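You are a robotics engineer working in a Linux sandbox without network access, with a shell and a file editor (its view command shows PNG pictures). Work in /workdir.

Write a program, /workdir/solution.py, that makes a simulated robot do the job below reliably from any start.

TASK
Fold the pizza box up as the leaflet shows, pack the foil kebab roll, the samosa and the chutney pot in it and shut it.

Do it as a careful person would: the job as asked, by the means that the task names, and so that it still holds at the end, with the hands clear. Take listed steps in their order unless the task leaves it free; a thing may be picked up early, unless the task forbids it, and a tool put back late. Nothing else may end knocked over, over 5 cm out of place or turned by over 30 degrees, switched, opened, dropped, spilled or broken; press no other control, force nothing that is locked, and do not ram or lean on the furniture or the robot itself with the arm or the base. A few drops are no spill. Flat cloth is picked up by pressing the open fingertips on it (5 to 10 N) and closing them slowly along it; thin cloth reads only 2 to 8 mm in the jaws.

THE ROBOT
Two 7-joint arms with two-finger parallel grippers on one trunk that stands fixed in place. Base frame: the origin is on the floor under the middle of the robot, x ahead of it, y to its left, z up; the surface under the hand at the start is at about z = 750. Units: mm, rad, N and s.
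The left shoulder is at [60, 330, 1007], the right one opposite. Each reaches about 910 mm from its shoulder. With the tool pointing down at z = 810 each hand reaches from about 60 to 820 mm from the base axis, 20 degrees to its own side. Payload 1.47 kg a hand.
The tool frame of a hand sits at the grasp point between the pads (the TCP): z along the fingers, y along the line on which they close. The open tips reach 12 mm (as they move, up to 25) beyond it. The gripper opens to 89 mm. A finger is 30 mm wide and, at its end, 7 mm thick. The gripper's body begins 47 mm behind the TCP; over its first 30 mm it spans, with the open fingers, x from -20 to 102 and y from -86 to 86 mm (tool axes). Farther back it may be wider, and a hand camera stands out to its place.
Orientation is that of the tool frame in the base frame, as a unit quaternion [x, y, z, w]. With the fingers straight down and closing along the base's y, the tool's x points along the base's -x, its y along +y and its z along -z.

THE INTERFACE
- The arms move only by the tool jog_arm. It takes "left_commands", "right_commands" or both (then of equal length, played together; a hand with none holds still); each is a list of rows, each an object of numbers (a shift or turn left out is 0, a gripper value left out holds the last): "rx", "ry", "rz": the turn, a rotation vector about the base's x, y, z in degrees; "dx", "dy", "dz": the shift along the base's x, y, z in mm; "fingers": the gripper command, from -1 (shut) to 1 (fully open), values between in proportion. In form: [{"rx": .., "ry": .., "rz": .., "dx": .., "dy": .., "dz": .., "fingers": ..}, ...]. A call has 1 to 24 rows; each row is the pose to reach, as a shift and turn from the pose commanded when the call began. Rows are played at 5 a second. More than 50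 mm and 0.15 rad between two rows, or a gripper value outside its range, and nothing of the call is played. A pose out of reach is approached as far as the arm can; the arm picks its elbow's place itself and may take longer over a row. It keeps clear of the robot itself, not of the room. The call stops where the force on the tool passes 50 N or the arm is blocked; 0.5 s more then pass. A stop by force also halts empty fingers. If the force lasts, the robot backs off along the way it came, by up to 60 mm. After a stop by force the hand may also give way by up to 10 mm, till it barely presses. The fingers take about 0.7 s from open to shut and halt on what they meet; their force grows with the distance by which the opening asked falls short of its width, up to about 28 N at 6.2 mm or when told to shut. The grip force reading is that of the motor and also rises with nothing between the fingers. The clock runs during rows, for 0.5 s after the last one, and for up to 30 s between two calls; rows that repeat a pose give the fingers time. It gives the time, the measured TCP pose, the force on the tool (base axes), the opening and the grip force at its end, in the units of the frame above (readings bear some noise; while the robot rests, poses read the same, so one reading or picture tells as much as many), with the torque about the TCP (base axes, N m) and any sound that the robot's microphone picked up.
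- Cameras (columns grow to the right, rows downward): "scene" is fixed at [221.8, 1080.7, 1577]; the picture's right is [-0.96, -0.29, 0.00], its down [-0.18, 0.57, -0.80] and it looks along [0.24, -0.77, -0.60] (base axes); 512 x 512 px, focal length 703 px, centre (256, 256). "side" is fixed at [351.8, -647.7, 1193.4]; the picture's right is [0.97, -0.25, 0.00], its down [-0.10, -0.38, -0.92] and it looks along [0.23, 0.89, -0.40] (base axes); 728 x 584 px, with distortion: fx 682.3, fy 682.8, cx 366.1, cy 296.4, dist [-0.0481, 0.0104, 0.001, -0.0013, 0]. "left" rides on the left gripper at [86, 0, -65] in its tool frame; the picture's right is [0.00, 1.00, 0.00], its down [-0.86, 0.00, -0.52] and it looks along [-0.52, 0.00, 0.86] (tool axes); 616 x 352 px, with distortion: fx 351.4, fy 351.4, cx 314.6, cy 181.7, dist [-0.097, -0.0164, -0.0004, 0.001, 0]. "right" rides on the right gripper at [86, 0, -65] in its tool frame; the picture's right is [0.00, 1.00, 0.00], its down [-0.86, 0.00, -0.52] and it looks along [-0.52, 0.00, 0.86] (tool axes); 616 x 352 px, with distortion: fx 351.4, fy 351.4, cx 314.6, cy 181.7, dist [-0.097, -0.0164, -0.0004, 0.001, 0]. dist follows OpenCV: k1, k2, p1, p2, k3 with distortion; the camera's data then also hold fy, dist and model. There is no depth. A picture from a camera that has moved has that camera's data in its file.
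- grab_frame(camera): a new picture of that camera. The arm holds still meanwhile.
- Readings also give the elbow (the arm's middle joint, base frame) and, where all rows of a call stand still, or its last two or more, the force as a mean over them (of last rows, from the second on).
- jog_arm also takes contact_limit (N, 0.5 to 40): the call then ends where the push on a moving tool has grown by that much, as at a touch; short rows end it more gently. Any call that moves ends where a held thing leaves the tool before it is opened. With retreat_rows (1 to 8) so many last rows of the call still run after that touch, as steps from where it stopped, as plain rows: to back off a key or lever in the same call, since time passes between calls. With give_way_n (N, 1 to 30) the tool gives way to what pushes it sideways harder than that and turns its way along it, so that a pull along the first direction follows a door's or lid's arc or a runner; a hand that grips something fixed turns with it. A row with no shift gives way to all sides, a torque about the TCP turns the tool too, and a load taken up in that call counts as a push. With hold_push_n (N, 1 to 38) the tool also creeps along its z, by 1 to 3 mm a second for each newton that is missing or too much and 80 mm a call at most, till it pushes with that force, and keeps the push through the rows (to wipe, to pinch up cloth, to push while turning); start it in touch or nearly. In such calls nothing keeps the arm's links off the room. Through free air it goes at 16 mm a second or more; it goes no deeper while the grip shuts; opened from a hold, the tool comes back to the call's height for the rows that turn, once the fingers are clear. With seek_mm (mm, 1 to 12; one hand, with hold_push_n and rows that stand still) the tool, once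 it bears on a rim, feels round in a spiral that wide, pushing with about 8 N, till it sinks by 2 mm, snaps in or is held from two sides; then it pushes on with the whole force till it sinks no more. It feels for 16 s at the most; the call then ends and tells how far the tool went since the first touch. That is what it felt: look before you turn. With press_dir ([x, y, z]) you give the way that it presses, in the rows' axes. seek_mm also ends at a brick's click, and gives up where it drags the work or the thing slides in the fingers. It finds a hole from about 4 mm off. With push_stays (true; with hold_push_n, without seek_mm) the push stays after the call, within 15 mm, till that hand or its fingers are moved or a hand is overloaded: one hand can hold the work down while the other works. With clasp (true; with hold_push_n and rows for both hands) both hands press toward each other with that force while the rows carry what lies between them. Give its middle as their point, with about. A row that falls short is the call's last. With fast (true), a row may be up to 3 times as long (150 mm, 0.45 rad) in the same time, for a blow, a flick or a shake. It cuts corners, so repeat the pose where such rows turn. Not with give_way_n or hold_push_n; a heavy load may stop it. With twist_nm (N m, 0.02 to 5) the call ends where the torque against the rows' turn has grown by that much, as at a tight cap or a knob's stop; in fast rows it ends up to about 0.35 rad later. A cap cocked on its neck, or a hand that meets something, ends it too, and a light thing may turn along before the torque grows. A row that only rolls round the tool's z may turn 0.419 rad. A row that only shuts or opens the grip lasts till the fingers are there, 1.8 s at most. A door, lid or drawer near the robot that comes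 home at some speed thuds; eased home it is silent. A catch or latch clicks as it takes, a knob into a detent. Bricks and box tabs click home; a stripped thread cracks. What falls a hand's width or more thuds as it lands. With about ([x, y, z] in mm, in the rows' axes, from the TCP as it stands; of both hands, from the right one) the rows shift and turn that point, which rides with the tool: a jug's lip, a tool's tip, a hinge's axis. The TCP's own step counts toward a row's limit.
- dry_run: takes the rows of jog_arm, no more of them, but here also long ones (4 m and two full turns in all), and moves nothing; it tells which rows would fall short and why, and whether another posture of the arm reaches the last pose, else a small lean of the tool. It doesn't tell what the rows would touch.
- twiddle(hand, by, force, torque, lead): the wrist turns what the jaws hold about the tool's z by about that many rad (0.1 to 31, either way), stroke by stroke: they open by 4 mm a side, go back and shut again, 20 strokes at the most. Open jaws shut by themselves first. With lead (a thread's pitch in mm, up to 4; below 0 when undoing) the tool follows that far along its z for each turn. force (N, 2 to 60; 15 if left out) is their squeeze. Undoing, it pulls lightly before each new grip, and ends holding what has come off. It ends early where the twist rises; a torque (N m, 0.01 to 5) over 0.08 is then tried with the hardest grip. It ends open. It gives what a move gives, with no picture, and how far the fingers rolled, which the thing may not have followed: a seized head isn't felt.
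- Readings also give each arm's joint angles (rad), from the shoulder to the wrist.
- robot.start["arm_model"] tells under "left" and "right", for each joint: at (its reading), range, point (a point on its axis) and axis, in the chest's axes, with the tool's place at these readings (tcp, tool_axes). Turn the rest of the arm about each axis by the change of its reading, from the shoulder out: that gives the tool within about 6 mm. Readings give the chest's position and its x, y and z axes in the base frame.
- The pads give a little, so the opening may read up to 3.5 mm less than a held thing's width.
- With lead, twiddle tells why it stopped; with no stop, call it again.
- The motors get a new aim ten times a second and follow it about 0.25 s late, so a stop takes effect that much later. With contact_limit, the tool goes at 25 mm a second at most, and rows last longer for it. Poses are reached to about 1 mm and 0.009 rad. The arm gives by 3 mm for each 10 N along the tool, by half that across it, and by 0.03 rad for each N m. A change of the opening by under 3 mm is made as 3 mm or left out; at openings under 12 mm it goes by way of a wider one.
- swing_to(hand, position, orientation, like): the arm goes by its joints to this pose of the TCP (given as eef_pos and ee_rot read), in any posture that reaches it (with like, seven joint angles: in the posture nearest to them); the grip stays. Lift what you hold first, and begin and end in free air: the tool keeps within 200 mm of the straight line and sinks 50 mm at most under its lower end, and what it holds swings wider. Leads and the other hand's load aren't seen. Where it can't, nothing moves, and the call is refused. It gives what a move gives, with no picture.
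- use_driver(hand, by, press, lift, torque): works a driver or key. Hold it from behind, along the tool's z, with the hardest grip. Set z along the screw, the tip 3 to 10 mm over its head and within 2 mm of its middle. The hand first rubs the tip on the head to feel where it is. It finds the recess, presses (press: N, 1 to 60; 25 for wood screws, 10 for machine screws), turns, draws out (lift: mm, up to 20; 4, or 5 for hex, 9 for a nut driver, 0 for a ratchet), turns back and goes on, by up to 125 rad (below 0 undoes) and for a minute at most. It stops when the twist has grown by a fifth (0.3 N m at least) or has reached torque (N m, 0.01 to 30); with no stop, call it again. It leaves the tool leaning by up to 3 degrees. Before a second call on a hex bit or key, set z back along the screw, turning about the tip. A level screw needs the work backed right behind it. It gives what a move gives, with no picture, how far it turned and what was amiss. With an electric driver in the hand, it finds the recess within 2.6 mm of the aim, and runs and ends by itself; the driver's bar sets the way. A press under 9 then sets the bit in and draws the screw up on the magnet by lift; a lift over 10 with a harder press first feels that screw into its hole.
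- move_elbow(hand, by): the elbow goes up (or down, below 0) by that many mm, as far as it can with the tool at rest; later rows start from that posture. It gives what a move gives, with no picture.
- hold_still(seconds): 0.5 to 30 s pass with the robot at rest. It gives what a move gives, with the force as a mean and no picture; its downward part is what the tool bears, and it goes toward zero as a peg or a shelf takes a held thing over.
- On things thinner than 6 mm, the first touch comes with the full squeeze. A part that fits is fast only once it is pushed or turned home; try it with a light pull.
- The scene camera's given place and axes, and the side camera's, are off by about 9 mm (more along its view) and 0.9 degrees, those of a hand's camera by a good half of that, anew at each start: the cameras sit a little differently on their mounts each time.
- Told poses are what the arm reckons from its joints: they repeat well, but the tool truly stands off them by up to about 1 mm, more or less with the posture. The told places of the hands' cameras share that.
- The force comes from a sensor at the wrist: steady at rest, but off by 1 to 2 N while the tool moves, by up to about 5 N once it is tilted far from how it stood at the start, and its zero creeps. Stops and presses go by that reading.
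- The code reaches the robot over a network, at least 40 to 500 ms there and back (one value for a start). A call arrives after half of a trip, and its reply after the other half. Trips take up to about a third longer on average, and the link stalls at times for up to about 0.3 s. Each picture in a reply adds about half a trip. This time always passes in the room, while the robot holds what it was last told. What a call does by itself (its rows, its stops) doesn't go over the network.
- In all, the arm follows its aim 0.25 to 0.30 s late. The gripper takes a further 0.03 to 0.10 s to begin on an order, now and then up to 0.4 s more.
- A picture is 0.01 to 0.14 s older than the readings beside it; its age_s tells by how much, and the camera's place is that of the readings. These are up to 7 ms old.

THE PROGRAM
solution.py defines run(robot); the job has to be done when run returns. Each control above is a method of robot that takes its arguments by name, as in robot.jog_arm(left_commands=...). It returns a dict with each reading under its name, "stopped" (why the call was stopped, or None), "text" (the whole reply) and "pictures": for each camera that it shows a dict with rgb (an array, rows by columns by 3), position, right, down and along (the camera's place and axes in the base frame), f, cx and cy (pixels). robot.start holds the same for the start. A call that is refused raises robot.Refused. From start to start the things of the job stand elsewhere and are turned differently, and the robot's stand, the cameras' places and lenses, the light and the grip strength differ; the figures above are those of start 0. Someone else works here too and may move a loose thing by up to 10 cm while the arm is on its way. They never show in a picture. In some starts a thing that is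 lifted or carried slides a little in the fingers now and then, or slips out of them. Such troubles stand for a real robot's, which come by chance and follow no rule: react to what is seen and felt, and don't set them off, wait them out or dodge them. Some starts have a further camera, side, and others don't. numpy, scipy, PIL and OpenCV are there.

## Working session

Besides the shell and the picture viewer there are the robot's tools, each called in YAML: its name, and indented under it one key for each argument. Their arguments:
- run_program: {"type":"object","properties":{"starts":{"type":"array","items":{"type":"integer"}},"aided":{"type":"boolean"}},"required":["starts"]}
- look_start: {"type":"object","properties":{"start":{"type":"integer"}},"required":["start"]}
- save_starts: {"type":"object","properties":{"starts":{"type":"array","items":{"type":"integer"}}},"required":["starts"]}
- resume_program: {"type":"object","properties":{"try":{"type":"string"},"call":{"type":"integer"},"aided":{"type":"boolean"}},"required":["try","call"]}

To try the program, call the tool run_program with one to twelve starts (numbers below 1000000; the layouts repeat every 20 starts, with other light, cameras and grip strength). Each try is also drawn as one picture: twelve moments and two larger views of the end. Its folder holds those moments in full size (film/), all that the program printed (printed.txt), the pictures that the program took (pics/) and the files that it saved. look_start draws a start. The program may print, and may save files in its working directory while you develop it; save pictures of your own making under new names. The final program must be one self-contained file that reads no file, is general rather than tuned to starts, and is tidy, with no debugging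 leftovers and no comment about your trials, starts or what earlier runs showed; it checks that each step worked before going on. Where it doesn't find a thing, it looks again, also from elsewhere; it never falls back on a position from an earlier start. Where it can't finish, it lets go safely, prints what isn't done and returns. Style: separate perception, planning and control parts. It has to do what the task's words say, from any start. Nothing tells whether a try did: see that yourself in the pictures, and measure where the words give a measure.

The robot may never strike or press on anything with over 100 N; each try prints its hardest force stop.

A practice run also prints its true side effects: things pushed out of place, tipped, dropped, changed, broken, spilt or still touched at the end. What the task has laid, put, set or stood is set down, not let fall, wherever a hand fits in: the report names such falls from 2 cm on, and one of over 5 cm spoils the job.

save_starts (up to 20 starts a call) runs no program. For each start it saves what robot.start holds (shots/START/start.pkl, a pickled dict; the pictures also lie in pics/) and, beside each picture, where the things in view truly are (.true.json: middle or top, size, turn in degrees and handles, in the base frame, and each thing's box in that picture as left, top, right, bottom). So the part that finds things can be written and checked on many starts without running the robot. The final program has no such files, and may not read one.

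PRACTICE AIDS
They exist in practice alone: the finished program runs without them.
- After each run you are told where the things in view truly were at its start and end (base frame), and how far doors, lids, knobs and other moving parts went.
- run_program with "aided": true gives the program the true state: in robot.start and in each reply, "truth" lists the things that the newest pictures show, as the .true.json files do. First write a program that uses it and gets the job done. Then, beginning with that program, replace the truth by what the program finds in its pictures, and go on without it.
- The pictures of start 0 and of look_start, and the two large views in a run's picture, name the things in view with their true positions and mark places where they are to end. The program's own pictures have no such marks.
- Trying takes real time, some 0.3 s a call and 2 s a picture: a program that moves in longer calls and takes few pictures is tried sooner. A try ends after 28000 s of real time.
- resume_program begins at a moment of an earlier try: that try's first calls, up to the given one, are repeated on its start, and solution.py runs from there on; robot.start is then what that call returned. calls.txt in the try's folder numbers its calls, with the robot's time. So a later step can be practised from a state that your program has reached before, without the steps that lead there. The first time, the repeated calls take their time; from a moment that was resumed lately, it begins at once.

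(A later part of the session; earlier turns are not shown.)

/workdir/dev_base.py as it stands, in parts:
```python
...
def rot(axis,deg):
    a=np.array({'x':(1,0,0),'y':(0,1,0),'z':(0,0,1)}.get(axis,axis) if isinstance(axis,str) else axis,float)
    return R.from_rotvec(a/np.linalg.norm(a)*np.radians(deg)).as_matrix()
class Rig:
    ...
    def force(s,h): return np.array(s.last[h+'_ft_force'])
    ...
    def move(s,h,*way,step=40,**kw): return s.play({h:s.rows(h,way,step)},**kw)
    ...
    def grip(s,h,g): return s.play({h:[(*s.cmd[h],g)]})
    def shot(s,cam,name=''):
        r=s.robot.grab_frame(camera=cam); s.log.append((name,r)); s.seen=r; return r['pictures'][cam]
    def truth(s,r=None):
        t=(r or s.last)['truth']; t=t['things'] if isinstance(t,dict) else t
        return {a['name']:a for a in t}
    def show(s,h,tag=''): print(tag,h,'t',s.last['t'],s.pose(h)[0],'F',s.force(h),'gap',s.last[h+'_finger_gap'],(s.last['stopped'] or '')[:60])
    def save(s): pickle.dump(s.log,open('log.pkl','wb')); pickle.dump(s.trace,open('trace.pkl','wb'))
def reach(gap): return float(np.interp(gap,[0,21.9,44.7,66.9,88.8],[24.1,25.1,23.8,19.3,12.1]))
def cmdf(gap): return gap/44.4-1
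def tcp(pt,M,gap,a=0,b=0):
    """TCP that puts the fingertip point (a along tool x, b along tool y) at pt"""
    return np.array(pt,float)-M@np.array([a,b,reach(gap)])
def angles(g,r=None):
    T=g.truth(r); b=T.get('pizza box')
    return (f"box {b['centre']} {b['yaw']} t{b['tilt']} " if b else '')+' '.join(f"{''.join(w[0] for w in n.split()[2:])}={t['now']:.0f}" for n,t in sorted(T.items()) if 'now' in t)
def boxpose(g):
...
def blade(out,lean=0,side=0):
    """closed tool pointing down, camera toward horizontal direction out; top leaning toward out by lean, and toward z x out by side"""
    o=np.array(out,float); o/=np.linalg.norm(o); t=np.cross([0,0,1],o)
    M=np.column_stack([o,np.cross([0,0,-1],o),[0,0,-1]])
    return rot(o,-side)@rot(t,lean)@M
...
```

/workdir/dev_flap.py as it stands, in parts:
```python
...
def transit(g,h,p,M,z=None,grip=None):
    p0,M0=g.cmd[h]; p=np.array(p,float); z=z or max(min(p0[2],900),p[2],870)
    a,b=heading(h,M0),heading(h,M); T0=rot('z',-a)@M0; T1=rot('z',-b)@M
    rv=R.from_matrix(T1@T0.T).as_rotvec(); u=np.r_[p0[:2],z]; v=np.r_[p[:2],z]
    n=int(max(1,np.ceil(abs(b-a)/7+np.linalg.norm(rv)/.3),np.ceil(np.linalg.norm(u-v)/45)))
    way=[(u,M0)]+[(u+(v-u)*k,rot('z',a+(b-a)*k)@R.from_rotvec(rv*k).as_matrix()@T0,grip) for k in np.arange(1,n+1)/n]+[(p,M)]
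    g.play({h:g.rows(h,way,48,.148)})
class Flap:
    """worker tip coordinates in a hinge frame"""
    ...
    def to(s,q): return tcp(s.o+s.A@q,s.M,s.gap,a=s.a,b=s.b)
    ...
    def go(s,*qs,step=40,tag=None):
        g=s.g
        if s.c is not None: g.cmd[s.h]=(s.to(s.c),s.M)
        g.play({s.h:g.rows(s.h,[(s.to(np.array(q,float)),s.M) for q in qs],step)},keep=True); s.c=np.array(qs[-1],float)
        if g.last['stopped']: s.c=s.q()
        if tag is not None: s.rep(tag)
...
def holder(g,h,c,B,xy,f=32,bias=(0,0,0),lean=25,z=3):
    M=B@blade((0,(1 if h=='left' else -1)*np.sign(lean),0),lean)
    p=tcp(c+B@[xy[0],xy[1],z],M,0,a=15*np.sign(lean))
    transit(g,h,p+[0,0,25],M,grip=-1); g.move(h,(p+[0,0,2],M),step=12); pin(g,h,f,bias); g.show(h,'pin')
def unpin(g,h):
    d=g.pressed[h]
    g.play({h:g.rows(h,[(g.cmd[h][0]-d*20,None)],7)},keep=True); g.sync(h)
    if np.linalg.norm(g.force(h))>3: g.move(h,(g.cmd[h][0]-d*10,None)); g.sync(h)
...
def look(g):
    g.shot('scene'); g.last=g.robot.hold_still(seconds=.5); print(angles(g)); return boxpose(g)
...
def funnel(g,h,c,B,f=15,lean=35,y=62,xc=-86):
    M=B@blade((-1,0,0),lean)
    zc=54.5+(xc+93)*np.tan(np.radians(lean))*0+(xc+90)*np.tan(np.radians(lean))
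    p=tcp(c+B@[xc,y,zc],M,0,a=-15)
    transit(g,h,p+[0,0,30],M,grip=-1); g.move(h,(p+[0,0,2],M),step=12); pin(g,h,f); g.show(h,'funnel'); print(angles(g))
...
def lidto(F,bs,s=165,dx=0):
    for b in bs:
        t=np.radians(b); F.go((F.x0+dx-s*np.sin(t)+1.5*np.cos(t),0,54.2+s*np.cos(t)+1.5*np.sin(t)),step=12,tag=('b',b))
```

View /workdir/v/a.png

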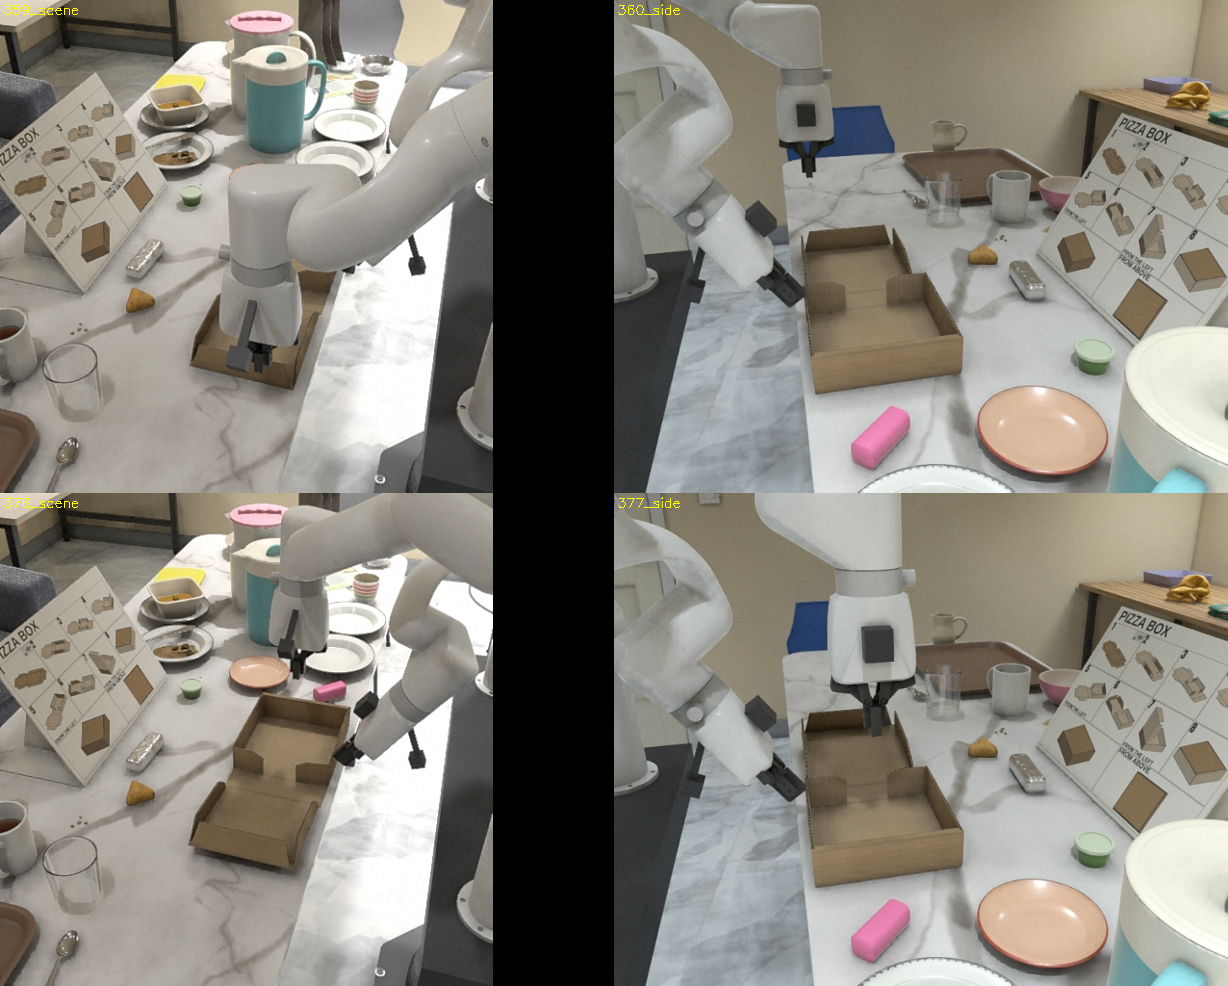

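```bash
cd /workdir
cat >> dev_flap.py <<'EOF'
def raiseback(g,h,c,B,amax=75,aend=40,s=95,lean=38):
    names=['back wall','lid','left lid wing','right lid wing','lid flap']
    def rep(tag):
        T=g.truth(); print(tag,[T.get('pizza box '+n,{}).get('now') for n in names],'F',B.T@g.force(h),'gap',g.last[h+'_finger_gap'],angles(g)[4:34])
    M0=blade((0,-1,0),-lean); o=np.array([0,96.5,1.5]); tip=np.array([86,149.2+s,22])
    def at(a,back=0,gap=3):
        Q=rot('x',a); M=B@Q@M0
        return (tcp(c+B@(o+Q@(tip-o)),M,gap)-M[:,2]*back,M)
    transit(g,h,*at(0,55),grip=cmdf(30)); g.move(h,at(0),step=15); g.grip(h,-1); rep('grip')
    for a in np.arange(15,amax+1,15): g.move(h,at(a-10),at(a-5),at(a),step=12); rep(a)
    g.move(h,*[at(a) for a in np.arange(amax-5,aend-1,-5)],step=12); rep('back')
    g.grip(h,cmdf(30)); rep('open'); g.move(h,at(aend,55),step=15); rep('off')
def lidpush(g,h,c,B,a0):
    r=237.3
    F=Flap(g,h,c+B@[0,96.5,0],B[:,1],r,B@blade((0,1,0)),['back wall','lid','left lid wing','right lid wing','lid flap','left side','right side'])
    pt=lambda a:np.array([r*np.cos(np.radians(a)),0,r*np.sin(np.radians(a))-22])
    transit(g,h,F.to(pt(a0)+[25,0,40]),F.M,z=990,grip=-1)
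    F.go(pt(a0)+[25,0,0])
    for a in np.linspace(a0,90,5): F.go(pt(a),step=12,tag=a)
    F.x0=0
    return F
EOF
cat > exp.py <<'EOF'
def run(robot):
    g=Rig(robot); h='right'
    try:
        c,B=boxpose(g)
        holder(g,'right',c,B,(-20,10),f=20)
        raiseback(g,'left',c,B)
        g.shot('scene'); g.shot('side')
        unpin(g,'right'); g.move('right',(g.cmd['right'][0]+[0,0,70],None))
        c,B=look(g); B=np.eye(3)
        funnel(g,'right',c,B)
        T=g.truth(); 
        F=lidpush(g,'left',c,B,38)
        lidto(F,(15,30,40,50))
        g.shot('scene'); g.shot('side')
        unpin(g,'right'); g.move('right',(g.cmd['right'][0]+[-40,-100,30],None))
        lidto(F,(60,70,76,82,88,91))
        g.shot('scene'); g.shot('side')
        g.last=robot.hold_still(seconds=5); F.rep('held')
        F.go(F.c+[0,0,60],step=8,tag='off')
        g.last=robot.hold_still(seconds=5); F.rep('held')
        g.shot('scene'); g.shot('side')
    finally: g.save()
EOF
cat dev_base.py dev_flap.py exp.py > solution.py
```

```text
(no output)
```

resume_program:
  try: "037_start0"
  call: 296
  aided: true

```text
start 0: the program ran to its end; ended at 665 s after 54 calls; force stops 0; side effects: none; picture: runs/038_start0/film.png
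truly, at the start (base frame, mm): pizza box middle [503.0, 51.0, 751.0], turned 15.0 degrees; foil kebab roll middle [725.0, 146.0, 764.0], turned -95.0 degrees; pizza box inside top [503.0, 52.0, 753.0], turned 15.0 degrees; samosa middle [682.0, 258.0, 764.0], turned 103.0 degrees; chutney pot middle [718.0, -86.0, 764.0], turned -30.0 degrees; toothpick holder middle [429.0, -161.0, 764.0], turned -46.0 degrees; holder cap middle [405.0, -184.0, 764.0], turned -49.0 degrees; pizza box left front ear middle [421.0, -98.0, 751.0], turned to -0.0 degrees (shut 90.0, open 0.0); pizza box inner wall middle [551.0, -126.0, 751.0], turned to -0.0 degrees (shut 90.0, open 0.0); pizza box wall top middle [543.0, -97.0, 751.0], turned to -0.0 degrees (shut 90.0, open 0.0); pizza box front wall middle [535.0, -68.0, 751.0], turned to -0.0 degrees (shut 90.0, open 0.0); curry plate middle [446.0, -317.0, 764.0], turned -50.0 degrees; peach saucer middle [595.0, -195.0, 761.0], turned -90.0 degrees; jug lid middle [632.0, -402.0, 970.0], turned 28.0 degrees; pizza box left side middle [389.0, 20.0, 751.0], turned to 0.0 degrees (shut 90.0, open 0.0); pizza box left lid wing middle [336.0, 259.0, 751.0], turned to 0.0 degrees (shut 90.0, open 0.0)
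truly, at the end (base frame, mm): pizza box middle [459.0, 40.0, 751.0], turned 0.0 degrees; foil kebab roll middle [725.0, 146.0, 764.0], turned -95.0 degrees; pizza box inside top [459.0, 41.0, 753.0], turned 0.0 degrees; samosa middle [682.0, 258.0, 764.0], turned 103.0 degrees; chutney pot middle [718.0, -86.0, 764.0], turned -30.0 degrees; pizza box wall top middle [459.0, -54.0, 804.0], turned to 90.8 degrees (shut 90.0, open 0.0); pizza box left side middle [368.0, 40.0, 778.0], turned to 90.2 degrees (shut 90.0, open 0.0); pizza box inner wall middle [459.0, -50.0, 778.0], turned to 88.5 degrees (shut 90.0, open 0.0); pizza box front wall middle [459.0, -57.0, 778.0], turned to 89.5 degrees (shut 90.0, open 0.0); pizza box right side middle [551.0, 40.0, 778.0], turned to 90.0 degrees (shut 90.0, open 0.0); pizza box left back ear middle [397.0, 135.0, 778.0], turned to 85.5 degrees (shut 90.0, open 0.0); toothpick holder middle [429.0, -161.0, 764.0], turned -46.0 degrees; pizza box right back ear middle [521.0, 135.0, 778.0], turned to 85.8 degrees (shut 90.0, open 0.0); pizza box back wall middle [459.0, 161.0, 760.0], turned to 19.6 degrees (shut 90.0, open 0.0); holder cap middle [405.0, -184.0, 764.0], turned -49.0 degrees; peach saucer middle [595.0, -195.0, 761.0], turned -90.0 degrees
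truly, parts that move: pizza box left front ear turns from 90 (shut) to 0 (open) degrees: -0 at the start, -0 to -0 on the way, -0 at the end; pizza box inner wall turns from 90 (shut) to 0 (open) degrees: -0 at the start, -0 to 88.5 on the way, 88.5 at the end; pizza box wall top turns from 90 (shut) to 0 (open) degrees: -0 at the start, -0 to 90.9 on the way, 90.8 at the end; pizza box front wall turns from 90 (shut) to 0 (open) degrees: -0 at the start, -0 to 89.5 on the way, 89.5 at the end; pizza box left side turns from 90 (shut) to 0 (open) degrees: 0 at the start, 0 to 90.2 on the way, 90.2 at the end; pizza box left lid wing turns from 90 (shut) to 0 (open) degrees: 0 at the start, 0 to 93.2 on the way, 93.1 at the end; pizza box lid turns from 90 (shut) to 0 (open) degrees: 0 at the start, -1.6 to 2.4 on the way, -1.6 at the end; pizza box right lid wing turns from 90 (shut) to 0 (open) degrees: 95 at the start, 89.8 to 95 on the way, 89.8 at the end
one] cmd [104.    0.  191.3] tip [103.    0.3 191.6] F [-0.2 -0.4  0. ] [457.0, 40.0, 752.0] 0.0 t 627.3
77.0 ang [19.4, -1.6, 93.1, 89.9, 99.5, 89.9, None] cmd [ 53.4   0.  209.2] tip [ 53.    0.4 208.8] F [-0.3 -0.3 -0.1] [457.0, 40.0, 752.0] 0.0 t 629.2
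90.0 ang [19.4, -1.6, 93.1, 89.8, None, 89.9, 90.0] cmd [  0.    0.  215.3] tip [ -0.5  -0.4 215.8] F [-0.3 -0.5  0.2] [457.0, 40.0, 752.0] 0.0 t 631.1
('b', 15) ang [19.4, -1.6, 93.1, 89.8, None, 89.9, 90.0] cmd [-41.3   0.  214. ] tip [-41.6  -0.2 214.1] F [-0.2 -0.6  0.1] [458.0, 40.0, 752.0] 0.0 t 632.7
('b', 30) ang [19.4, -1.6, 93.1, 89.8, None, 89.9, 90.0] cmd [-81.2   0.  197.8] tip [-81.8  -0.2 198.3] F [-0.3 -0.6  0. ] [458.0, 40.0, 752.0] 0.0 t 634.4
('b', 40) ang [19.4, -1.6, 93.1, 89.8, None, 89.9, 90.0] cmd [-104.9    0.   181.6] tip [-105.4   -0.8  181.4] F [-0.2 -0.5  0.1] [458.0, 40.0, 752.0] 0.0 t 635.9
('b', 50) ang [19.4, -1.6, 93.1, None, None, 90.0, 90.0] cmd [-125.4    0.   161.4] tip [-125.5    0.   161.1] F [-0.3 -0.4 -0.1] [458.0, 40.0, 752.0] 0.0 t 637.3
('b', 60) ang [19.6, None, 93.1, None, None, 90.2, 90.0] cmd [-142.1    0.   138. ] tip [-142.3    0.   138.3] F [-0.3 -0.6  0.2] [459.0, 40.0, 751.0] 0.0 t 642.7
('b', 70) ang [19.6, None, None, None, None, 90.2, 90.0] cmd [-154.5    0.   112. ] tip [-154.8   -0.4  112. ] F [ 0.  -0.5  0.4] [459.0, 40.0, 751.0] 0.0 t 644.2
('b', 76) ang [19.6, None, None, None, None, 90.2, 90.0] cmd [-159.7    0.    95.6] tip [-160.    -0.1   95.6] F [-0.2 -0.5  0.2] [459.0, 40.0, 751.0] 0.0 t 645.5
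('b', 82) ang [19.6, None, None, None, None, 90.2, 90.0] cmd [-163.2    0.    78.6] tip [-163.6    0.1   78.2] F [-0.1 -0.6  0. ] [459.0, 40.0, 751.0] 0.0 t 646.8
('b', 88) ang [19.6, None, None, None, None, 90.2, 90.0] cmd [-164.8    0.    61.5] tip [-165.5   -0.9   61.4] F [-0.2 -0.6  0. ] [459.0, 40.0, 751.0] 0.0 t 648.0
('b', 91) ang [19.6, None, None, None, None, 90.2, 90.0] cmd [-165.     0.    52.8] tip [-165.3   -1.    52.8] F [-0.5 -0.5  0.2] [459.0, 40.0, 751.0] 0.0 t 649.1
held ang [19.6, None, None, None, None, 90.2, 90.0] cmd [-165.     0.    52.8] tip [-165.3   -0.9   52.9] F [-0.3 -0.4  0.2] [459.0, 40.0, 751.0] 0.0 t 655.9
off ang [19.6, None, None, None, None, 90.2, 90.0] cmd [-165.     0.   112.8] tip [-165.3   -0.6  113.2] F [-0.4 -0.2  0. ] [459.0, 40.0, 751.0] 0.0 t 658.4
held ang [19.6, None, None, None, None, 90.2, 90.0] cmd [-165.     0.   112.8] tip [-165.4   -0.4  112.8] F [-0.2 -0.4 -0.1] [459.0, 40.0, 751.0] 0.0 t 664.2
```

```bash
cd /workdir && head -16 runs/038_start0/printed.txt | cut -c1-200; tail -55 runs/038_start0/calls.txt | tr '\n' ';'
```

```text
pin right t 563.8 [436.1  51.9 781. ] F [ 1.6  1.4 19.1] gap 0.0 
grip [0.3, -0.3, 93.1, 89.9, 99.5] F [ 1.6 -0.4 -0.1] gap 2.7 [456.0, 40.0, 751.0] 0.0 t0 bw
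15 [12.9, 2.4, 93.1, 90.0, 99.5] F [ 0.9  1.3 -2.5] gap 2.7 [456.0, 40.0, 751.0] 0.0 t0 bw
30 [28.9, 1.4, 93.1, 89.8, 99.5] F [ 1.2 -1.6 -5. ] gap 2.7 [456.0, 40.0, 751.0] 0.0 t0 bw
45 [45.4, -0.5, 93.1, 90.0, 99.5] F [-0.3 -0.8 -5. ] gap 3.3 [456.0, 40.0, 751.0] 0.0 t0 bw
60 [59.9, -0.1, 93.1, 89.9, 99.5] F [ 0.  -0.7 -6.1] gap 2.7 [456.0, 40.0, 751.0] 0.0 t0 bw
75 [74.5, 0.4, 93.1, 89.9, 99.5] F [-0.9  1.  -5.1] gap 2.7 [456.0, 40.0, 751.0] 0.0 t0 bw
back [41.1, -1.2, 93.1, 89.9, 99.5] F [ 1.  -0.8 -1.7] gap 3.3 [456.0, 40.0, 751.0] 0.0 t0 bw
open [19.4, -1.6, 93.1, 89.9, 99.5] F [ 0.4 -0.3  0. ] gap 30.0 [456.0, 40.0, 751.0] 0.0 t0 bw
off [19.4, -1.6, None, 89.9, 99.5] F [ 0.3 -0.2 -0.2] gap 30.0 [456.0, 40.0, 751.0] 0.0 t0 bw
box [456.0, 40.0, 751.0] 0.0 t0 bw=19 fw=90 iw=88 lbe=86 ls=89 l=-2 lf=100 rbe=86 rlw=90 rs=90 wt=91
funnel right t 613.2 [340.8 101.9 817.8] F [-1.8  1.1 14.6] gap 0.0 
box [456.0, 40.0, 752.0] 0.0 t0 bw=19 fw=90 iw=88 lbe=86 llw=93 ls=89 l=-2 lf=100 rbe=86 rlw=90 wt=91
38.0 ang [19.4, -1.6, 93.1, 89.9, 99.5, 89.9, None] cmd [187.    0.  124.1] tip [186.3  -0.4 124.6] F [-0.3 -0.4 -0.1] [457.0, 40.0, 752.0] 0.0 t 623.5
51.0 ang [19.4, -1.6, 93.1, 89.9, 99.5, 89.9, None] cmd [149.3   0.  162.4] tip [148.9   0.  162.6] F [-0.5 -0.4 -0.1] [457.0, 40.0, 752.0] 0.0 t 625.4
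64.0 ang [19.4, -1.6, 93.1, 89.9, 99.5, 89.9, None] cmd [104.    0.  191.3] tip [103.    0.3 191.6] F [-0.2 -0.4  0. ] [457.0, 40.0, 752.0] 0.0 t 627.3
296 558.1 s hold_still;297 559.7 s jog_arm;298 561.0 s jog_arm;299 563.8 s jog_arm;300 569.5 s jog_arm;301 571.9 s jog_arm;302 573.5 s jog_arm;303 575.0 s jog_arm;304 577.1 s jog_arm;305 579.1 s jog_arm;306 581.4 s jog_arm;307 583.5 s jog_arm;308 585.5 s jog_arm;309 589.2 s jog_arm;310 590.5 s jog_arm;311 592.1 s jog_arm;312 592.6 s grab_frame;313 593.1 s grab_frame;314 594.9 s jog_arm;315 596.4 s jog_arm;316 596.7 s grab_frame;317 598.2 s hold_still;318 604.1 s jog_arm;319 608.7 s jog_arm;320 610.3 s jog_arm;321 613.2 s jog_arm;322 618.9 s jog_arm;323 621.0 s jog_arm;324 622.0 s jog_arm;325 623.5 s jog_arm;326 625.4 s jog_arm;327 627.3 s jog_arm;328 629.2 s jog_arm;329 631.1 s jog_arm;330 632.7 s jog_arm;331 634.4 s jog_arm;332 635.9 s jog_arm;333 637.3 s jog_arm;334 637.6 s grab_frame;335 638.1 s grab_frame;336 639.8 s jog_arm;337 641.3 s jog_arm;338 642.7 s jog_arm;339 644.2 s jog_arm;340 645.5 s jog_arm;341 646.8 s jog_arm;342 648.0 s jog_arm;343 649.1 s jog_arm;344 649.4 s grab_frame;345 649.9 s grab_frame;346 655.9 s hold_still;347 658.4 s jog_arm;348 664.2 s hold_still;349 664.6 s grab_frame;350 665.1 s grab_frame;
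```

```bash
cd /workdir && python3 - <<'EOF'
s=open('dev_flap.py').read()
s=s.replace("amax=75,aend=40","amax=88,aend=33")
s=s.replace("    for a in np.arange(15,amax+1,15): g.move(h,at(a-10),at(a-5),at(a),step=12); rep(a)\n","    g.move(h,*[at(a) for a in np.linspace(0,amax,18)[1:]],step=14); rep(amax); g.last=g.robot.hold_still(seconds=2.5)\n")
s=s.replace("np.linspace(a0,90,5): F.go(pt(a),step=12,tag=a)","np.linspace(a0,90,7)[1:]: F.go(pt(a-6),pt(a),step=12,tag=a)")
open('dev_flap.py','w').write(s)
s=open('exp.py').read()
s=s.replace("c,B=boxpose(g)\n        holder(g,'right',c,B,(-20,10),f=20)","c,B=np.array([456,40,750.]),np.eye(3); g.pressed={'right':np.array([-.3,-.3,-.9])}")
s=s.replace("lidpush(g,'left',c,B,38)","lidpush(g,'left',c,B,18)")
open('exp.py','w').write(s)
EOF
cat dev_base.py dev_flap.py exp.py > solution.py
```

```text
(no output)
```

resume_program:
  try: "038_start0"
  call: 299
  aided: true

```text
start 0: the program crashed; ended at 584 s after 6 calls; force stops 0; side effects: pizza box is still touched; pizza box front is still touched; pizza box right dust is still touched; picture: runs/039_start0/film.png
truly, at the start (base frame, mm): pizza box middle [503.0, 51.0, 751.0], turned 15.0 degrees; foil kebab roll middle [725.0, 146.0, 764.0], turned -95.0 degrees; pizza box inside top [503.0, 52.0, 753.0], turned 15.0 degrees; samosa middle [682.0, 258.0, 764.0], turned 103.0 degrees; chutney pot middle [718.0, -86.0, 764.0], turned -30.0 degrees; toothpick holder middle [429.0, -161.0, 764.0], turned -46.0 degrees; holder cap middle [405.0, -184.0, 764.0], turned -49.0 degrees; pizza box left front ear middle [421.0, -98.0, 751.0], turned to -0.0 degrees (shut 90.0, open 0.0); pizza box inner wall middle [551.0, -126.0, 751.0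], turned to -0.0 degrees (shut 90.0, open 0.0); pizza box wall top middle [543.0, -97.0, 751.0], turned to -0.0 degrees (shut 90.0, open 0.0); pizza box front wall middle [535.0, -68.0, 751.0], turned to -0.0 degrees (shut 90.0, open 0.0); curry plate middle [446.0, -317.0, 764.0], turned -50.0 degrees; peach saucer middle [595.0, -195.0, 761.0], turned -90.0 degrees; jug lid middle [632.0, -402.0, 970.0], turned 28.0 degrees; pizza box left side middle [389.0, 20.0, 751.0], turned to 0.0 degrees (shut 90.0, open 0.0); pizza box left lid wing middle [336.0, 259.0, 751.0], turned to 0.0 degrees (shut 90.0, open 0.0)
truly, at the end (base frame, mm): pizza box middle [456.0, 40.0, 751.0], turned 0.0 degrees; foil kebab roll middle [725.0, 146.0, 764.0], turned -95.0 degrees; pizza box inside top [456.0, 42.0, 753.0], turned 0.0 degrees; samosa middle [682.0, 258.0, 764.0], turned 103.0 degrees; chutney pot middle [718.0, -86.0, 764.0], turned -30.0 degrees; pizza box right lid wing middle [542.0, 137.0, 901.0], turned to 90.1 degrees (shut 90.0, open 0.0); pizza box left side middle [364.0, 40.0, 778.0], turned to 89.3 degrees (shut 90.0, open 0.0); pizza box back wall middle [455.0, 141.0, 778.0], turned to 80.4 degrees (shut 90.0, open 0.0); pizza box left back ear middle [393.0, 134.0, 778.0], turned to 88.9 degrees (shut 90.0, open 0.0); pizza box lid middle [455.0, 157.0, 895.0], turned to 2.5 degrees (shut 90.0, open 0.0); pizza box wall top middle [456.0, -53.0, 804.0], turned to 90.7 degrees (shut 90.0, open 0.0); pizza box front wall middle [456.0, -57.0, 778.0], turned to 89.5 degrees (shut 90.0, open 0.0); pizza box lid flap middle [455.0, 146.0, 984.0], turned to 99.5 degrees (shut 90.0, open 0.0); pizza box right side middle [547.0, 40.0, 778.0], turned to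 90.0 degrees (shut 90.0, open 0.0); pizza box right back ear middle [517.0, 134.0, 778.0], turned to 89.1 degrees (shut 90.0, open 0.0); pizza box left lid wing middle [369.0, 136.0, 901.0], turned to 93.1 degrees (shut 90.0, open 0.0)
truly, parts that move: pizza box left front ear turns from 90 (shut) to 0 (open) degrees: -0 at the start, -0 to -0 on the way, -0 at the end; pizza box inner wall turns from 90 (shut) to 0 (open) degrees: -0 at the start, -0 to -0 on the way, -0 at the end; pizza box wall top turns from 90 (shut) to 0 (open) degrees: -0 at the start, -0 to 90.9 on the way, 90.7 at the end; pizza box front wall turns from 90 (shut) to 0 (open) degrees: -0 at the start, -0 to 89.5 on the way, 89.5 at the end; pizza box left side turns from 90 (shut) to 0 (open) degrees: 0 at the start, 0 to 89.3 on the way, 89.3 at the end; pizza box left lid wing turns from 90 (shut) to 0 (open) degrees: 0 at the start, 0 to 93.2 on the way, 93.1 at the end; pizza box lid turns from 90 (shut) to 0 (open) degrees: 0 at the start, -0.1 to 4.8 on the way, 2.5 at the end; pizza box right lid wing turns from 90 (shut) to 0 (open) degrees: 95 at the start, 89.5 to 95 on the way, 90.1 at the end
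grip [0.2, -0.1, 93.1, 90.1, 99.5] F [ 2.7  0.4 -0.2] gap 2.7 [456.0, 40.0, 751.0] 0.0 t0 bw
['left hand out of reach, approached as far as the arm can: row 9 (row 9: joint 1 at its end (1 is at the shoulder); short by 10.0 mm and 0.052 rad)'] [('left', array([541.8, 120.3, 918.7]), array([542. , 102.6, 915.4]))]
Traceback (most recent call last):
  File "solution.py", line 283, in run
    raiseback(g,'left',c,B)
    ~~~~~~~~~^^^^^^^^^^^^^^
  File "solution.py", line 267, in raiseback
    g.move(h,*[at(a) for a in np.linspace(0,amax,18)[1:]],step=14); rep(amax); g.last=g.robot.hold_still(seconds=2.5)
    ~~~~~~^^^^^^^^^^^^^^^^^^^^^^^^^^^^^^^^^^^^^^^^^^^^^^^^^^^^^^^^
  File "solution.py", line 54, in move
    def move(s,h,*way,step=40,**kw): return s.play({h:s.rows(h,way,step)},**kw)
                                            ~~~~~~^^^^^^^^^^^^^^^^^^^^^^^^^^^^^
  File "solution.py", line 43, in play
    if any(np.linalg.norm(s.pose(h)[0]-v[k:k+24][-1][0])>15 for h,v in plans.items()): raise RuntimeError('short')
                                                                                       ^^^^^^^^^^^^^^^^^^^^^^^^^^^
RuntimeError: short
```

```bash
cd /workdir && python3 - <<'EOF'
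s=open('dev_flap.py').read()
s=s.replace("amax=88,aend=33","amax=76,aend=30")
open('dev_flap.py','w').write(s)
s=open('exp.py').read()
s=s.replace("lidpush(g,'left',c,B,18)","lidpush(g,'left',c,B,15)")
open('exp.py','w').write(s)
EOF
cat dev_base.py dev_flap.py exp.py > solution.py
```

```text
(no output)
```

resume_program:
  try: "038_start0"
  call: 299
  aided: true

```text
start 0: the program ran to its end; ended at 669 s after 49 calls; force stops 2, the hardest at 72 N; side effects: pick holder was pushed out of place; pizza box lid is still touched; pizza box flap is still touched; picture: runs/040_start0/film.png
truly, at the start (base frame, mm): pizza box middle [503.0, 51.0, 751.0], turned 15.0 degrees; foil kebab roll middle [725.0, 146.0, 764.0], turned -95.0 degrees; pizza box inside top [503.0, 52.0, 753.0], turned 15.0 degrees; samosa middle [682.0, 258.0, 764.0], turned 103.0 degrees; chutney pot middle [718.0, -86.0, 764.0], turned -30.0 degrees; toothpick holder middle [429.0, -161.0, 764.0], turned -46.0 degrees; holder cap middle [405.0, -184.0, 764.0], turned -49.0 degrees; pizza box left front ear middle [421.0, -98.0, 751.0], turned to -0.0 degrees (shut 90.0, open 0.0); pizza box inner wall middle [551.0, -126.0, 751.0], turned to -0.0 degrees (shut 90.0, open 0.0); pizza box wall top middle [543.0, -97.0, 751.0], turned to -0.0 degrees (shut 90.0, open 0.0); pizza box front wall middle [535.0, -68.0, 751.0], turned to -0.0 degrees (shut 90.0, open 0.0); curry plate middle [446.0, -317.0, 764.0], turned -50.0 degrees; peach saucer middle [595.0, -195.0, 761.0], turned -90.0 degrees; jug lid middle [632.0, -402.0, 970.0], turned 28.0 degrees; pizza box left side middle [389.0, 20.0, 751.0], turned to 0.0 degrees (shut 90.0, open 0.0);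 pizza box left lid wing middle [336.0, 259.0, 751.0], turned to 0.0 degrees (shut 90.0, open 0.0)
truly, at the end (base frame, mm): pizza box middle [448.0, -111.0, 782.0], turned 0.0 degrees; foil kebab roll middle [725.0, 146.0, 764.0], turned -95.0 degrees; pizza box inside top [448.0, -109.0, 784.0], turned 0.0 degrees; samosa middle [682.0, 258.0, 764.0], turned 103.0 degrees; chutney pot middle [718.0, -86.0, 764.0], turned -30.0 degrees; pizza box lid middle [448.0, -31.0, 956.0], turned to 5.6 degrees (shut 90.0, open 0.0); pizza box right lid wing middle [536.0, -52.0, 957.0], turned to 89.8 degrees (shut 90.0, open 0.0); pizza box left back ear middle [386.0, -30.0, 836.0], turned to 88.7 degrees (shut 90.0, open 0.0); pizza box back wall middle [448.0, -19.0, 839.0], turned to 73.3 degrees (shut 90.0, open 0.0); pizza box lid flap middle [449.0, -43.0, 1024.0], turned to 172.0 degrees (shut 90.0, open 0.0); pizza box right back ear middle [510.0, -29.0, 836.0], turned to 88.5 degrees (shut 90.0, open 0.0); pizza box left lid wing middle [363.0, -53.0, 957.0], turned to 93.0 degrees (shut 90.0, open 0.0); pizza box left side middle [357.0, -120.0, 808.0], turned to 90.2 degrees (shut 90.0, open 0.0); pizza box right side middle [540.0, -118.0, 807.0], turned to 89.4 degrees (shut 90.0, open 0.0); pizza box left front ear middle [387.0, -208.0, 778.0], turned to 89.6 degrees (shut 90.0, open 0.0); pizza box wall top middle [449.0, -216.0, 803.0], turned to 90.7 degrees (shut 90.0, open 0.0)
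truly, parts that move: pizza box left front ear turns from 90 (shut) to 0 (open) degrees: -0 at the start, -0 to 89.6 on the way, 89.6 at the end; pizza box inner wall turns from 90 (shut) to 0 (open) degrees: -0 at the start, -0 to 88.6 on the way, 88.6 at the end; pizza box wall top turns from 90 (shut) to 0 (open) degrees: -0 at the start, -0 to 90.9 on the way, 90.7 at the end; pizza box front wall turns from 90 (shut) to 0 (open) degrees: -0 at the start, -0 to 89.5 on the way, 89.5 at the end; pizza box left side turns from 90 (shut) to 0 (open) degrees: 0 at the start, 0 to 90.9 on the way, 90.2 at the end; pizza box left lid wing turns from 90 (shut) to 0 (open) degrees: 0 at the start, 0 to 93.2 on the way, 93 at the end; pizza box left back ear turns from 90 (shut) to 0 (open) degrees: 85.2 at the start, 85.2 to 110.9 on the way, 88.7 at the end; pizza box right side turns from 90 (shut) to 0 (open) degrees: 90 at the start, 89.4 to 90 on the way, 89.4 at the end
0.    0.  215.3] tip [  0.6  -0.6 215.3] F [ 0.1 -0.4  0. ] [455.0, -51.0, 752.0] 1.0  633.5
('b', 15) ang [72.4, 6.9, 93.1, 89.8, 99.5, 90.9, 90.0] cmd [-41.3   0.  214. ] tip [-41.   -0.4 213.4] F [ 0.  -0.4  0.1] [454.0, -52.0, 752.0] 1.0  635.2
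('b', 30) ang [80.8, 8.6, 93.1, 89.8, 99.5, 90.9, 90.0] cmd [-81.2   0.  197.8] tip [-81.3  -0.6 197.9] F [ 0.2 -0.2  0.4] [453.0, -54.0, 751.0] 2.0  636.8
('b', 40) ang [87.8, 8.4, 93.1, 89.8, 99.5, 90.8, 90.0] cmd [-104.9    0.   181.6] tip [-105.5   -0.8  181. ] F [ 0.2 -0.4  0.1] [452.0, -55.0, 752.0] 2.0  638.4
('b', 50) ang [90.1, 7.4, 93.1, 89.8, 99.5, 90.8, 90.0] cmd [-125.4    0.   161.4] tip [-125.4   -0.4  161. ] F [ 0.3 -0.4  0.4] [449.0, -73.0, 751.0] 1.0  639.9
('b', 60) ang [88.2, 6.2, 93.0, 89.8, 99.5, 90.8, 90.0] cmd [-142.1    0.   138. ] tip [-142.     0.   137.7] F [ 0.1 -0.6  0.7] [443.0, -100.0, 752.0] -1. 645.4
('b', 70) ang [90.5, 6.6, 93.0, 89.8, 160.6, 90.8, 90.0] cmd [-154.5    0.   112. ] tip [-152.    -3.9  121.4] F [ 6.6  0.2 15.4] [447.0, -104.0, 751.0] 0.0 647.0
('b', 76) ang [90.5, 6.5, 93.0, 89.8, 172.0, 90.8, 90.0] cmd [-159.7    0.    95.6] tip [-157.8   -4.3  104.7] F [ 7.2  1.5 16.8] [447.0, -112.0, 751.0] 0.0 648.2
('b', 82) ang [91.3, 6.2, 93.0, 89.8, 172.0, 90.5, 89.7] cmd [-163.2    0.    78.6] tip [-159.    -6.4  100.8] F [16.3  8.9 39.8] [447.0, -113.0, 751.0] 0.0 649.5
STOP stopped in row 2 (left hand): the force on the tool passed its limit at 60 N (the readings are from after the stop); the commanded pose is now the measured one
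('b', 88) ang [90.6, 6.6, 93.0, 89.8, 172.0, 90.5, 89.7] cmd [-159.4   -8.4   99.6] tip [-159.4   -8.4   99.6] F [2.3 1.  3. ] [448.0, -114.0, 752.0] 0.0 650.7
STOP stopped in row 4 (left hand): the force on the tool passed its limit at 72 N (the readings are from after the stop); the commanded pose is now the measured one
('b', 91) ang [90.7, 6.6, 93.0, 89.8, 172.0, 90.2, 89.4] cmd [-160.7   -9.4   98.2] tip [-160.7   -9.4   98.2] F [2.6 0.9 2.8] [448.0, -115.0, 752.0] 0.0 652.2
held ang [90.5, 6.6, 93.0, 89.8, 172.0, 90.2, 89.4] cmd [-160.7   -9.4   98.2] tip [-160.7   -9.9   98.2] F [2.1 0.5 2.9] [449.0, -116.0, 752.0] 0.0 659.1
off ang [73.1, 5.6, 93.0, 89.8, 172.0, 90.2, 89.4] cmd [-160.7   -9.4  158.2] tip [-160.8   -9.7  158.8] F [-0.5 -0.4 -0.2] [448.0, -111.0, 782.0] 0.0 661.6
held ang [73.2, 5.6, 93.0, 89.8, 172.0, 90.2, 89.4] cmd [-160.7   -9.4  158.2] tip [-160.7   -9.6  158.5] F [-0.3 -0.4 -0.1] [448.0, -111.0, 782.0] 0.0 667.4
```

```bash
cd /workdir && head -16 runs/040_start0/printed.txt | cut -c1-200; tail -50 runs/040_start0/calls.txt | tr '\n' ';'
```

```text
grip [0.2, -0.1, None, 90.1, 99.5] F [ 2.7  0.4 -0.2] gap 2.7 [456.0, 40.0, 751.0] 0.0 t0 bw
76 [72.8, 4.1, None, 89.8, 99.5] F [1.6 2.1 1.4] gap 2.7 [455.0, 40.0, 751.0] 0.0 t0 bw
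back [31.1, 0.5, None, 89.9, 99.5] F [0.2 2.6 2.4] gap 2.7 [456.0, 40.0, 751.0] 0.0 t0 bw
open [26.9, -0.8, None, 89.8, None] F [ 0.2 -0.2  0.1] gap 30.0 [456.0, 40.0, 751.0] 0.0 t0 bw
off [26.9, None, None, 89.8, 99.5] F [ 0.2  0.3 -0.3] gap 30.0 [456.0, 40.0, 751.0] 0.0 t0 bw
box [456.0, 40.0, 751.0] 0.0 t0 fw=90 iw=88 lbe=86 lfe=90 ls=89 l=-1 lf=100 rbe=86 rlw=90 rs=90 wt=91
funnel right t 610.9 [341.3 102.2 818.3] F [-1.8  0.8 15.3] gap 0.0 
box [456.0, 40.0, 752.0] 0.0 t0 bw=27 iw=88 lbe=86 lfe=90 llw=93 ls=89 l=-1 lf=100 rbe=86 rlw=90 wt=91
27.5 ang [27.7, -0.9, 93.1, 89.8, 99.5, 90.5, None] cmd [210.5   0.   87.6] tip [210.6  -0.2  88. ] F [-0.1 -0.7 -0.1] [457.0, 40.0, 752.0] 0.0 t 622.7
40.0 ang [38.8, 0.9, 93.1, 89.8, 99.5, 90.5, None] cmd [181.8   0.  130.5] tip [182.3  -0.3 130.6] F [ 0.3 -0.4  0.1] [457.0, 39.0, 752.0] 0.0 t 624.7
52.5 ang [49.8, 3.3, 93.1, 89.8, 99.5, 90.5, None] cmd [144.5   0.  166.3] tip [144.6  -0.3 166.6] F [ 0.2 -0.5  0.1] [457.0, 39.0, 751.0] 0.0 t 626.8
65.0 ang [60.8, 5.4, 93.1, 89.8, 99.5, 90.5, None] cmd [100.3   0.  193.1] tip [100.   -0.5 193.2] F [ 0.3 -0.2  0.1] [457.0, 39.0, 751.0] 0.0 t 628.8
77.5 ang [71.6, 7.6, 93.1, 89.8, 99.5, 90.5, None] cmd [ 51.4   0.  209.7] tip [ 51.6  -0.2 209.7] F [ 0.2 -0.3 -0.1] [457.0, 39.0, 751.0] 0.0 t 630.9
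90.0 ang [63.5, 5.1, 93.1, 89.8, 99.5, 90.9, 90.0] cmd [  0.    0.  215.3] tip [  0.6  -0.6 215.3] F [ 0.1 -0.4  0. ] [455.0, -51.0, 752.0] 1.0  633.5
('b', 15) ang [72.4, 6.9, 93.1, 89.8, 99.5, 90.9, 90.0] cmd [-41.3   0.  214. ] tip [-41.   -0.4 213.4] F [ 0.  -0.4  0.1] [454.0, -52.0, 752.0] 1.0  635.2
('b', 30) ang [80.8, 8.6, 93.1, 89.8, 99.5, 90.9, 90.0] cmd [-81.2   0.  197.8] tip [-81.3  -0.6 197.9] F [ 0.2 -0.2  0.4] [453.0, -54.0, 751.0] 2.0  636.8
299 563.8 s jog_arm;300 569.5 s jog_arm;301 571.9 s jog_arm;302 573.7 s jog_arm;303 575.2 s jog_arm;304 579.5 s jog_arm;305 582.8 s hold_still;306 587.2 s jog_arm;307 588.7 s jog_arm;308 590.6 s jog_arm;309 590.9 s grab_frame;310 591.4 s grab_frame;311 593.1 s jog_arm;312 594.5 s jog_arm;313 594.8 s grab_frame;314 596.4 s hold_still;315 602.0 s jog_arm;316 606.5 s jog_arm;317 608.0 s jog_arm;318 610.9 s jog_arm;319 616.6 s jog_arm;320 619.2 s jog_arm;321 620.4 s jog_arm;322 622.7 s jog_arm;323 624.7 s jog_arm;324 626.8 s jog_arm;325 628.8 s jog_arm;326 630.9 s jog_arm;327 633.5 s jog_arm;328 635.2 s jog_arm;329 636.8 s jog_arm;330 638.4 s jog_arm;331 639.9 s jog_arm;332 640.3 s grab_frame;333 640.8 s grab_frame;334 642.4 s jog_arm;335 643.9 s jog_arm;336 645.4 s jog_arm;337 647.0 s jog_arm;338 648.2 s jog_arm;339 649.5 s jog_arm;340 650.7 s jog_arm;341 652.2 s jog_arm;342 652.6 s grab_frame;343 653.1 s grab_frame;344 659.1 s hold_still;345 661.6 s jog_arm;346 667.4 s hold_still;347 667.8 s grab_frame;348 668.2 s grab_frame;
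```

```bash
cd /workdir
cat >> dev_flap.py <<'EOF'
def wallgrip(g,h,c,B,y=-55,lean=-25):
    M=B@blade((0,1,0),lean); p=tcp(c+B@[-91.5,y,22],M,3)
    transit(g,h,p-M[:,2]*60,M,grip=cmdf(30)); g.move(h,(p,M),step=15); g.grip(h,-1); g.show(h,'wall'); print(angles(g))
def letgo(g,h,gap=25,back=70):
    g.grip(h,cmdf(gap)); p,M=g.cmd[h]; g.move(h,(p-M[:,2]*back,M))
EOF
cat > exp.py <<'EOF'
def run(robot):
    g=Rig(robot); h='right'
    try:
        c,B=np.array([456,40,750.]),np.eye(3)
        wallgrip(g,'right',c,B)
        F=lidpush(g,'left',c,B,15)
        lidto(F,(10,20,30,40,50))
        g.shot('scene'); g.shot('side')
        letgo(g,'right'); g.move('right',(g.cmd['right'][0]+[-40,-100,60],None))
        lidto(F,(60,70,76,82))
        g.shot('scene'); g.shot('side')
    finally: g.save()
EOF
cat dev_base.py dev_flap.py exp.py > solution.py
```

```text
(no output)
```

resume_program:
  try: "040_start0"
  call: 314
  aided: true

```text
start 0: the program ran to its end; ended at 649 s after 29 calls; force stops 0; side effects: pizza box lid is still touched; picture: runs/041_start0/film.png
truly, at the start (base frame, mm): pizza box middle [503.0, 51.0, 751.0], turned 15.0 degrees; foil kebab roll middle [725.0, 146.0, 764.0], turned -95.0 degrees; pizza box inside top [503.0, 52.0, 753.0], turned 15.0 degrees; samosa middle [682.0, 258.0, 764.0], turned 103.0 degrees; chutney pot middle [718.0, -86.0, 764.0], turned -30.0 degrees; toothpick holder middle [429.0, -161.0, 764.0], turned -46.0 degrees; holder cap middle [405.0, -184.0, 764.0], turned -49.0 degrees; pizza box left front ear middle [421.0, -98.0, 751.0], turned to -0.0 degrees (shut 90.0, open 0.0); pizza box inner wall middle [551.0, -126.0, 751.0], turned to -0.0 degrees (shut 90.0, open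 0.0); pizza box wall top middle [543.0, -97.0, 751.0], turned to -0.0 degrees (shut 90.0, open 0.0); pizza box front wall middle [535.0, -68.0, 751.0], turned to -0.0 degrees (shut 90.0, open 0.0); curry plate middle [446.0, -317.0, 764.0], turned -50.0 degrees; peach saucer middle [595.0, -195.0, 761.0], turned -90.0 degrees; jug lid middle [632.0, -402.0, 970.0], turned 28.0 degrees; pizza box left side middle [389.0, 20.0, 751.0], turned to 0.0 degrees (shut 90.0, open 0.0); pizza box left lid wing middle [336.0, 259.0, 751.0], turned to 0.0 degrees (shut 90.0, open 0.0)
truly, at the end (base frame, mm): pizza box middle [466.0, 26.0, 751.0], turned -3.0 degrees; foil kebab roll middle [725.0, 146.0, 764.0], turned -95.0 degrees; samosa middle [682.0, 258.0, 764.0], turned 103.0 degrees; chutney pot middle [718.0, -86.0, 764.0], turned -30.0 degrees; pizza box lid middle [466.0, 31.0, 818.0], turned to 81.0 degrees (shut 90.0, open 0.0); pizza box lid flap middle [461.0, -59.0, 810.0], turned to 99.4 degrees (shut 90.0, open 0.0); pizza box wall top middle [461.0, -68.0, 804.0], turned to 90.6 degrees (shut 90.0, open 0.0); pizza box inner wall middle [461.0, -64.0, 778.0], turned to 88.6 degrees (shut 90.0, open 0.0); pizza box front wall middle [460.0, -71.0, 778.0], turned to 89.5 degrees (shut 90.0, open 0.0); pizza box left lid wing middle [380.0, 30.0, 798.0], turned to 93.1 degrees (shut 90.0, open 0.0); pizza box left front ear middle [398.0, -64.0, 778.0], turned to 89.6 degrees (shut 90.0, open 0.0); pizza box right lid wing middle [553.0, 20.0, 798.0], turned to 89.8 degrees (shut 90.0, open 0.0); pizza box left side middle [374.0, 31.0, 778.0], turned to 89.2 degrees (shut 90.0, open 0.0); pizza box right side middle [557.0, 20.0, 778.0], turned to 90.0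 degrees (shut 90.0, open 0.0); pizza box back wall middle [472.0, 122.0, 778.0], turned to 90.4 degrees (shut 90.0, open 0.0); pizza box left back ear middle [409.0, 122.0, 778.0], turned to 90.0 degrees (shut 90.0, open 0.0)
truly, parts that move: pizza box left front ear turns from 90 (shut) to 0 (open) degrees: -0 at the start, -0 to 89.6 on the way, 89.6 at the end; pizza box inner wall turns from 90 (shut) to 0 (open) degrees: -0 at the start, -0 to 88.6 on the way, 88.6 at the end; pizza box wall top turns from 90 (shut) to 0 (open) degrees: -0 at the start, -0 to 90.9 on the way, 90.6 at the end; pizza box front wall turns from 90 (shut) to 0 (open) degrees: -0 at the start, -0 to 89.5 on the way, 89.5 at the end; pizza box left side turns from 90 (shut) to 0 (open) degrees: 0 at the start, 0 to 89.8 on the way, 89.2 at the end; pizza box left lid wing turns from 90 (shut) to 0 (open) degrees: 0 at the start, 0 to 117.7 on the way, 93.1 at the end; pizza box left back ear turns from 90 (shut) to 0 (open) degrees: 85.2 at the start, 85.2 to 90.2 on the way, 90 at the end; pizza box right side turns from 90 (shut) to 0 (open) degrees: 90 at the start, 90 to 90 on the way, 90 at the end
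 t 607.5 [364.8 -25.2 793.8] F [0.2 0.7 0. ] gap 3.3 
box [456.0, 40.0, 752.0] 0.0 t0 fw=90 iw=88 lbe=86 lfe=90 ls=90 l=-1 lf=100 rlw=90 wt=91
27.5 ang [None, -0.9, 93.1, 89.8, 99.5, 89.8, None] cmd [210.5   0.   87.6] tip [210.5  -0.4  87.5] F [ 0.1 -0.2  0.2] [456.0, 40.0, 752.0] 0.0 t 619.4
40.0 ang [None, 0.9, 93.1, 89.8, 99.5, 89.8, None] cmd [181.8   0.  130.5] tip [181.9   0.1 130.8] F [ 0.8 -0.2  0.4] [456.0, 40.0, 752.0] 0.0 t 621.5
52.5 ang [None, 3.1, 93.1, 89.8, 99.5, 89.8, None] cmd [144.5   0.  166.3] tip [145.   -0.4 166.2] F [ 0.1 -0.2  0. ] [456.0, 40.0, 752.0] 0.0 t 623.6
65.0 ang [None, 5.5, 93.1, 89.8, 99.5, 89.8, None] cmd [100.3   0.  193.1] tip [100.1  -0.2 192.7] F [ 0.1 -0.3  0. ] [456.0, 40.0, 752.0] 0.0 t 625.7
77.5 ang [None, 7.6, 93.1, 89.8, 99.5, 89.8, None] cmd [ 51.4   0.  209.7] tip [ 51.2   0.2 209.7] F [ 0.  -0.9  0.1] [456.0, 40.0, 752.0] 0.0 t 627.8
90.0 ang [None, 8.2, 93.1, 89.8, 99.5, 89.8, None] cmd [  0.    0.  215.3] tip [ -0.1  -0.4 215.5] F [ 0.4 -0.2  0.3] [456.0, 40.0, 752.0] 0.0 t 629.8
('b', 10) ang [None, 9.2, 93.1, 89.8, 99.5, 89.8, None] cmd [-27.2   0.  217. ] tip [-27.3   0.1 216.7] F [ 0.4 -0.3  0.1] [456.0, 40.0, 752.0] 0.0 t 631.3
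('b', 20) ang [None, 19.0, 93.1, 89.8, 99.5, 89.8, None] cmd [-55.    0.  209.8] tip [-54.6   0.2 209.7] F [ 0.7 -0.4  0.3] [456.0, 40.0, 752.0] 0.0 t 632.8
('b', 30) ang [None, 24.1, 93.1, 89.8, 99.5, 89.8, None] cmd [-81.2   0.  197.8] tip [-76.6  -3.4 204.9] F [12.2  0.1 13.8] [459.0, 34.0, 753.0] -2.0  634.2
('b', 40) ang [None, 37.4, 117.7, 89.8, 99.5, 89.2, None] cmd [-104.9    0.   181.6] tip [-103.3   -0.2  184.4] F [ 3.6 -3.4  3.4] [458.0, 35.0, 752.0] -2.0  635.7
('b', 50) ang [None, 48.5, 102.0, 89.8, 99.5, 89.0, None] cmd [-125.4    0.   161.4] tip [-123.8   -1.5  164.3] F [ 4.  -1.5  5.2] [458.0, 37.0, 753.0] -2.0  637.2
('b', 60) ang [None, 57.2, 93.1, 89.8, 99.5, 89.2, 90.0] cmd [-142.1    0.   138. ] tip [-142.    -0.5  137.8] F [ 0.  -0.2  0.9] [466.0, 27.0, 751.0] -4.0  643.9
('b', 70) ang [90.5, 68.0, 93.1, 89.8, 99.5, 89.2, 90.0] cmd [-154.5    0.   112. ] tip [-154.    -0.1  111.6] F [ 0.1 -0.5  0.7] [466.0, 26.0, 751.0] -3.0  645.4
('b', 76) ang [90.5, 74.3, 93.1, 89.8, 99.4, 89.2, 90.0] cmd [-159.7    0.    95.6] tip [-159.3    0.3   95.5] F [ 0.  -0.9  0.8] [466.0, 26.0, 751.0] -3.0  646.8
('b', 82) ang [90.5, 81.0, 93.1, 89.8, 99.4, 89.2, 90.0] cmd [-163.2    0.    78.6] tip [-163.3   -0.1   78.4] F [-0.4 -0.5  0.7] [466.0, 26.0, 751.0] -3.0  648.0
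```

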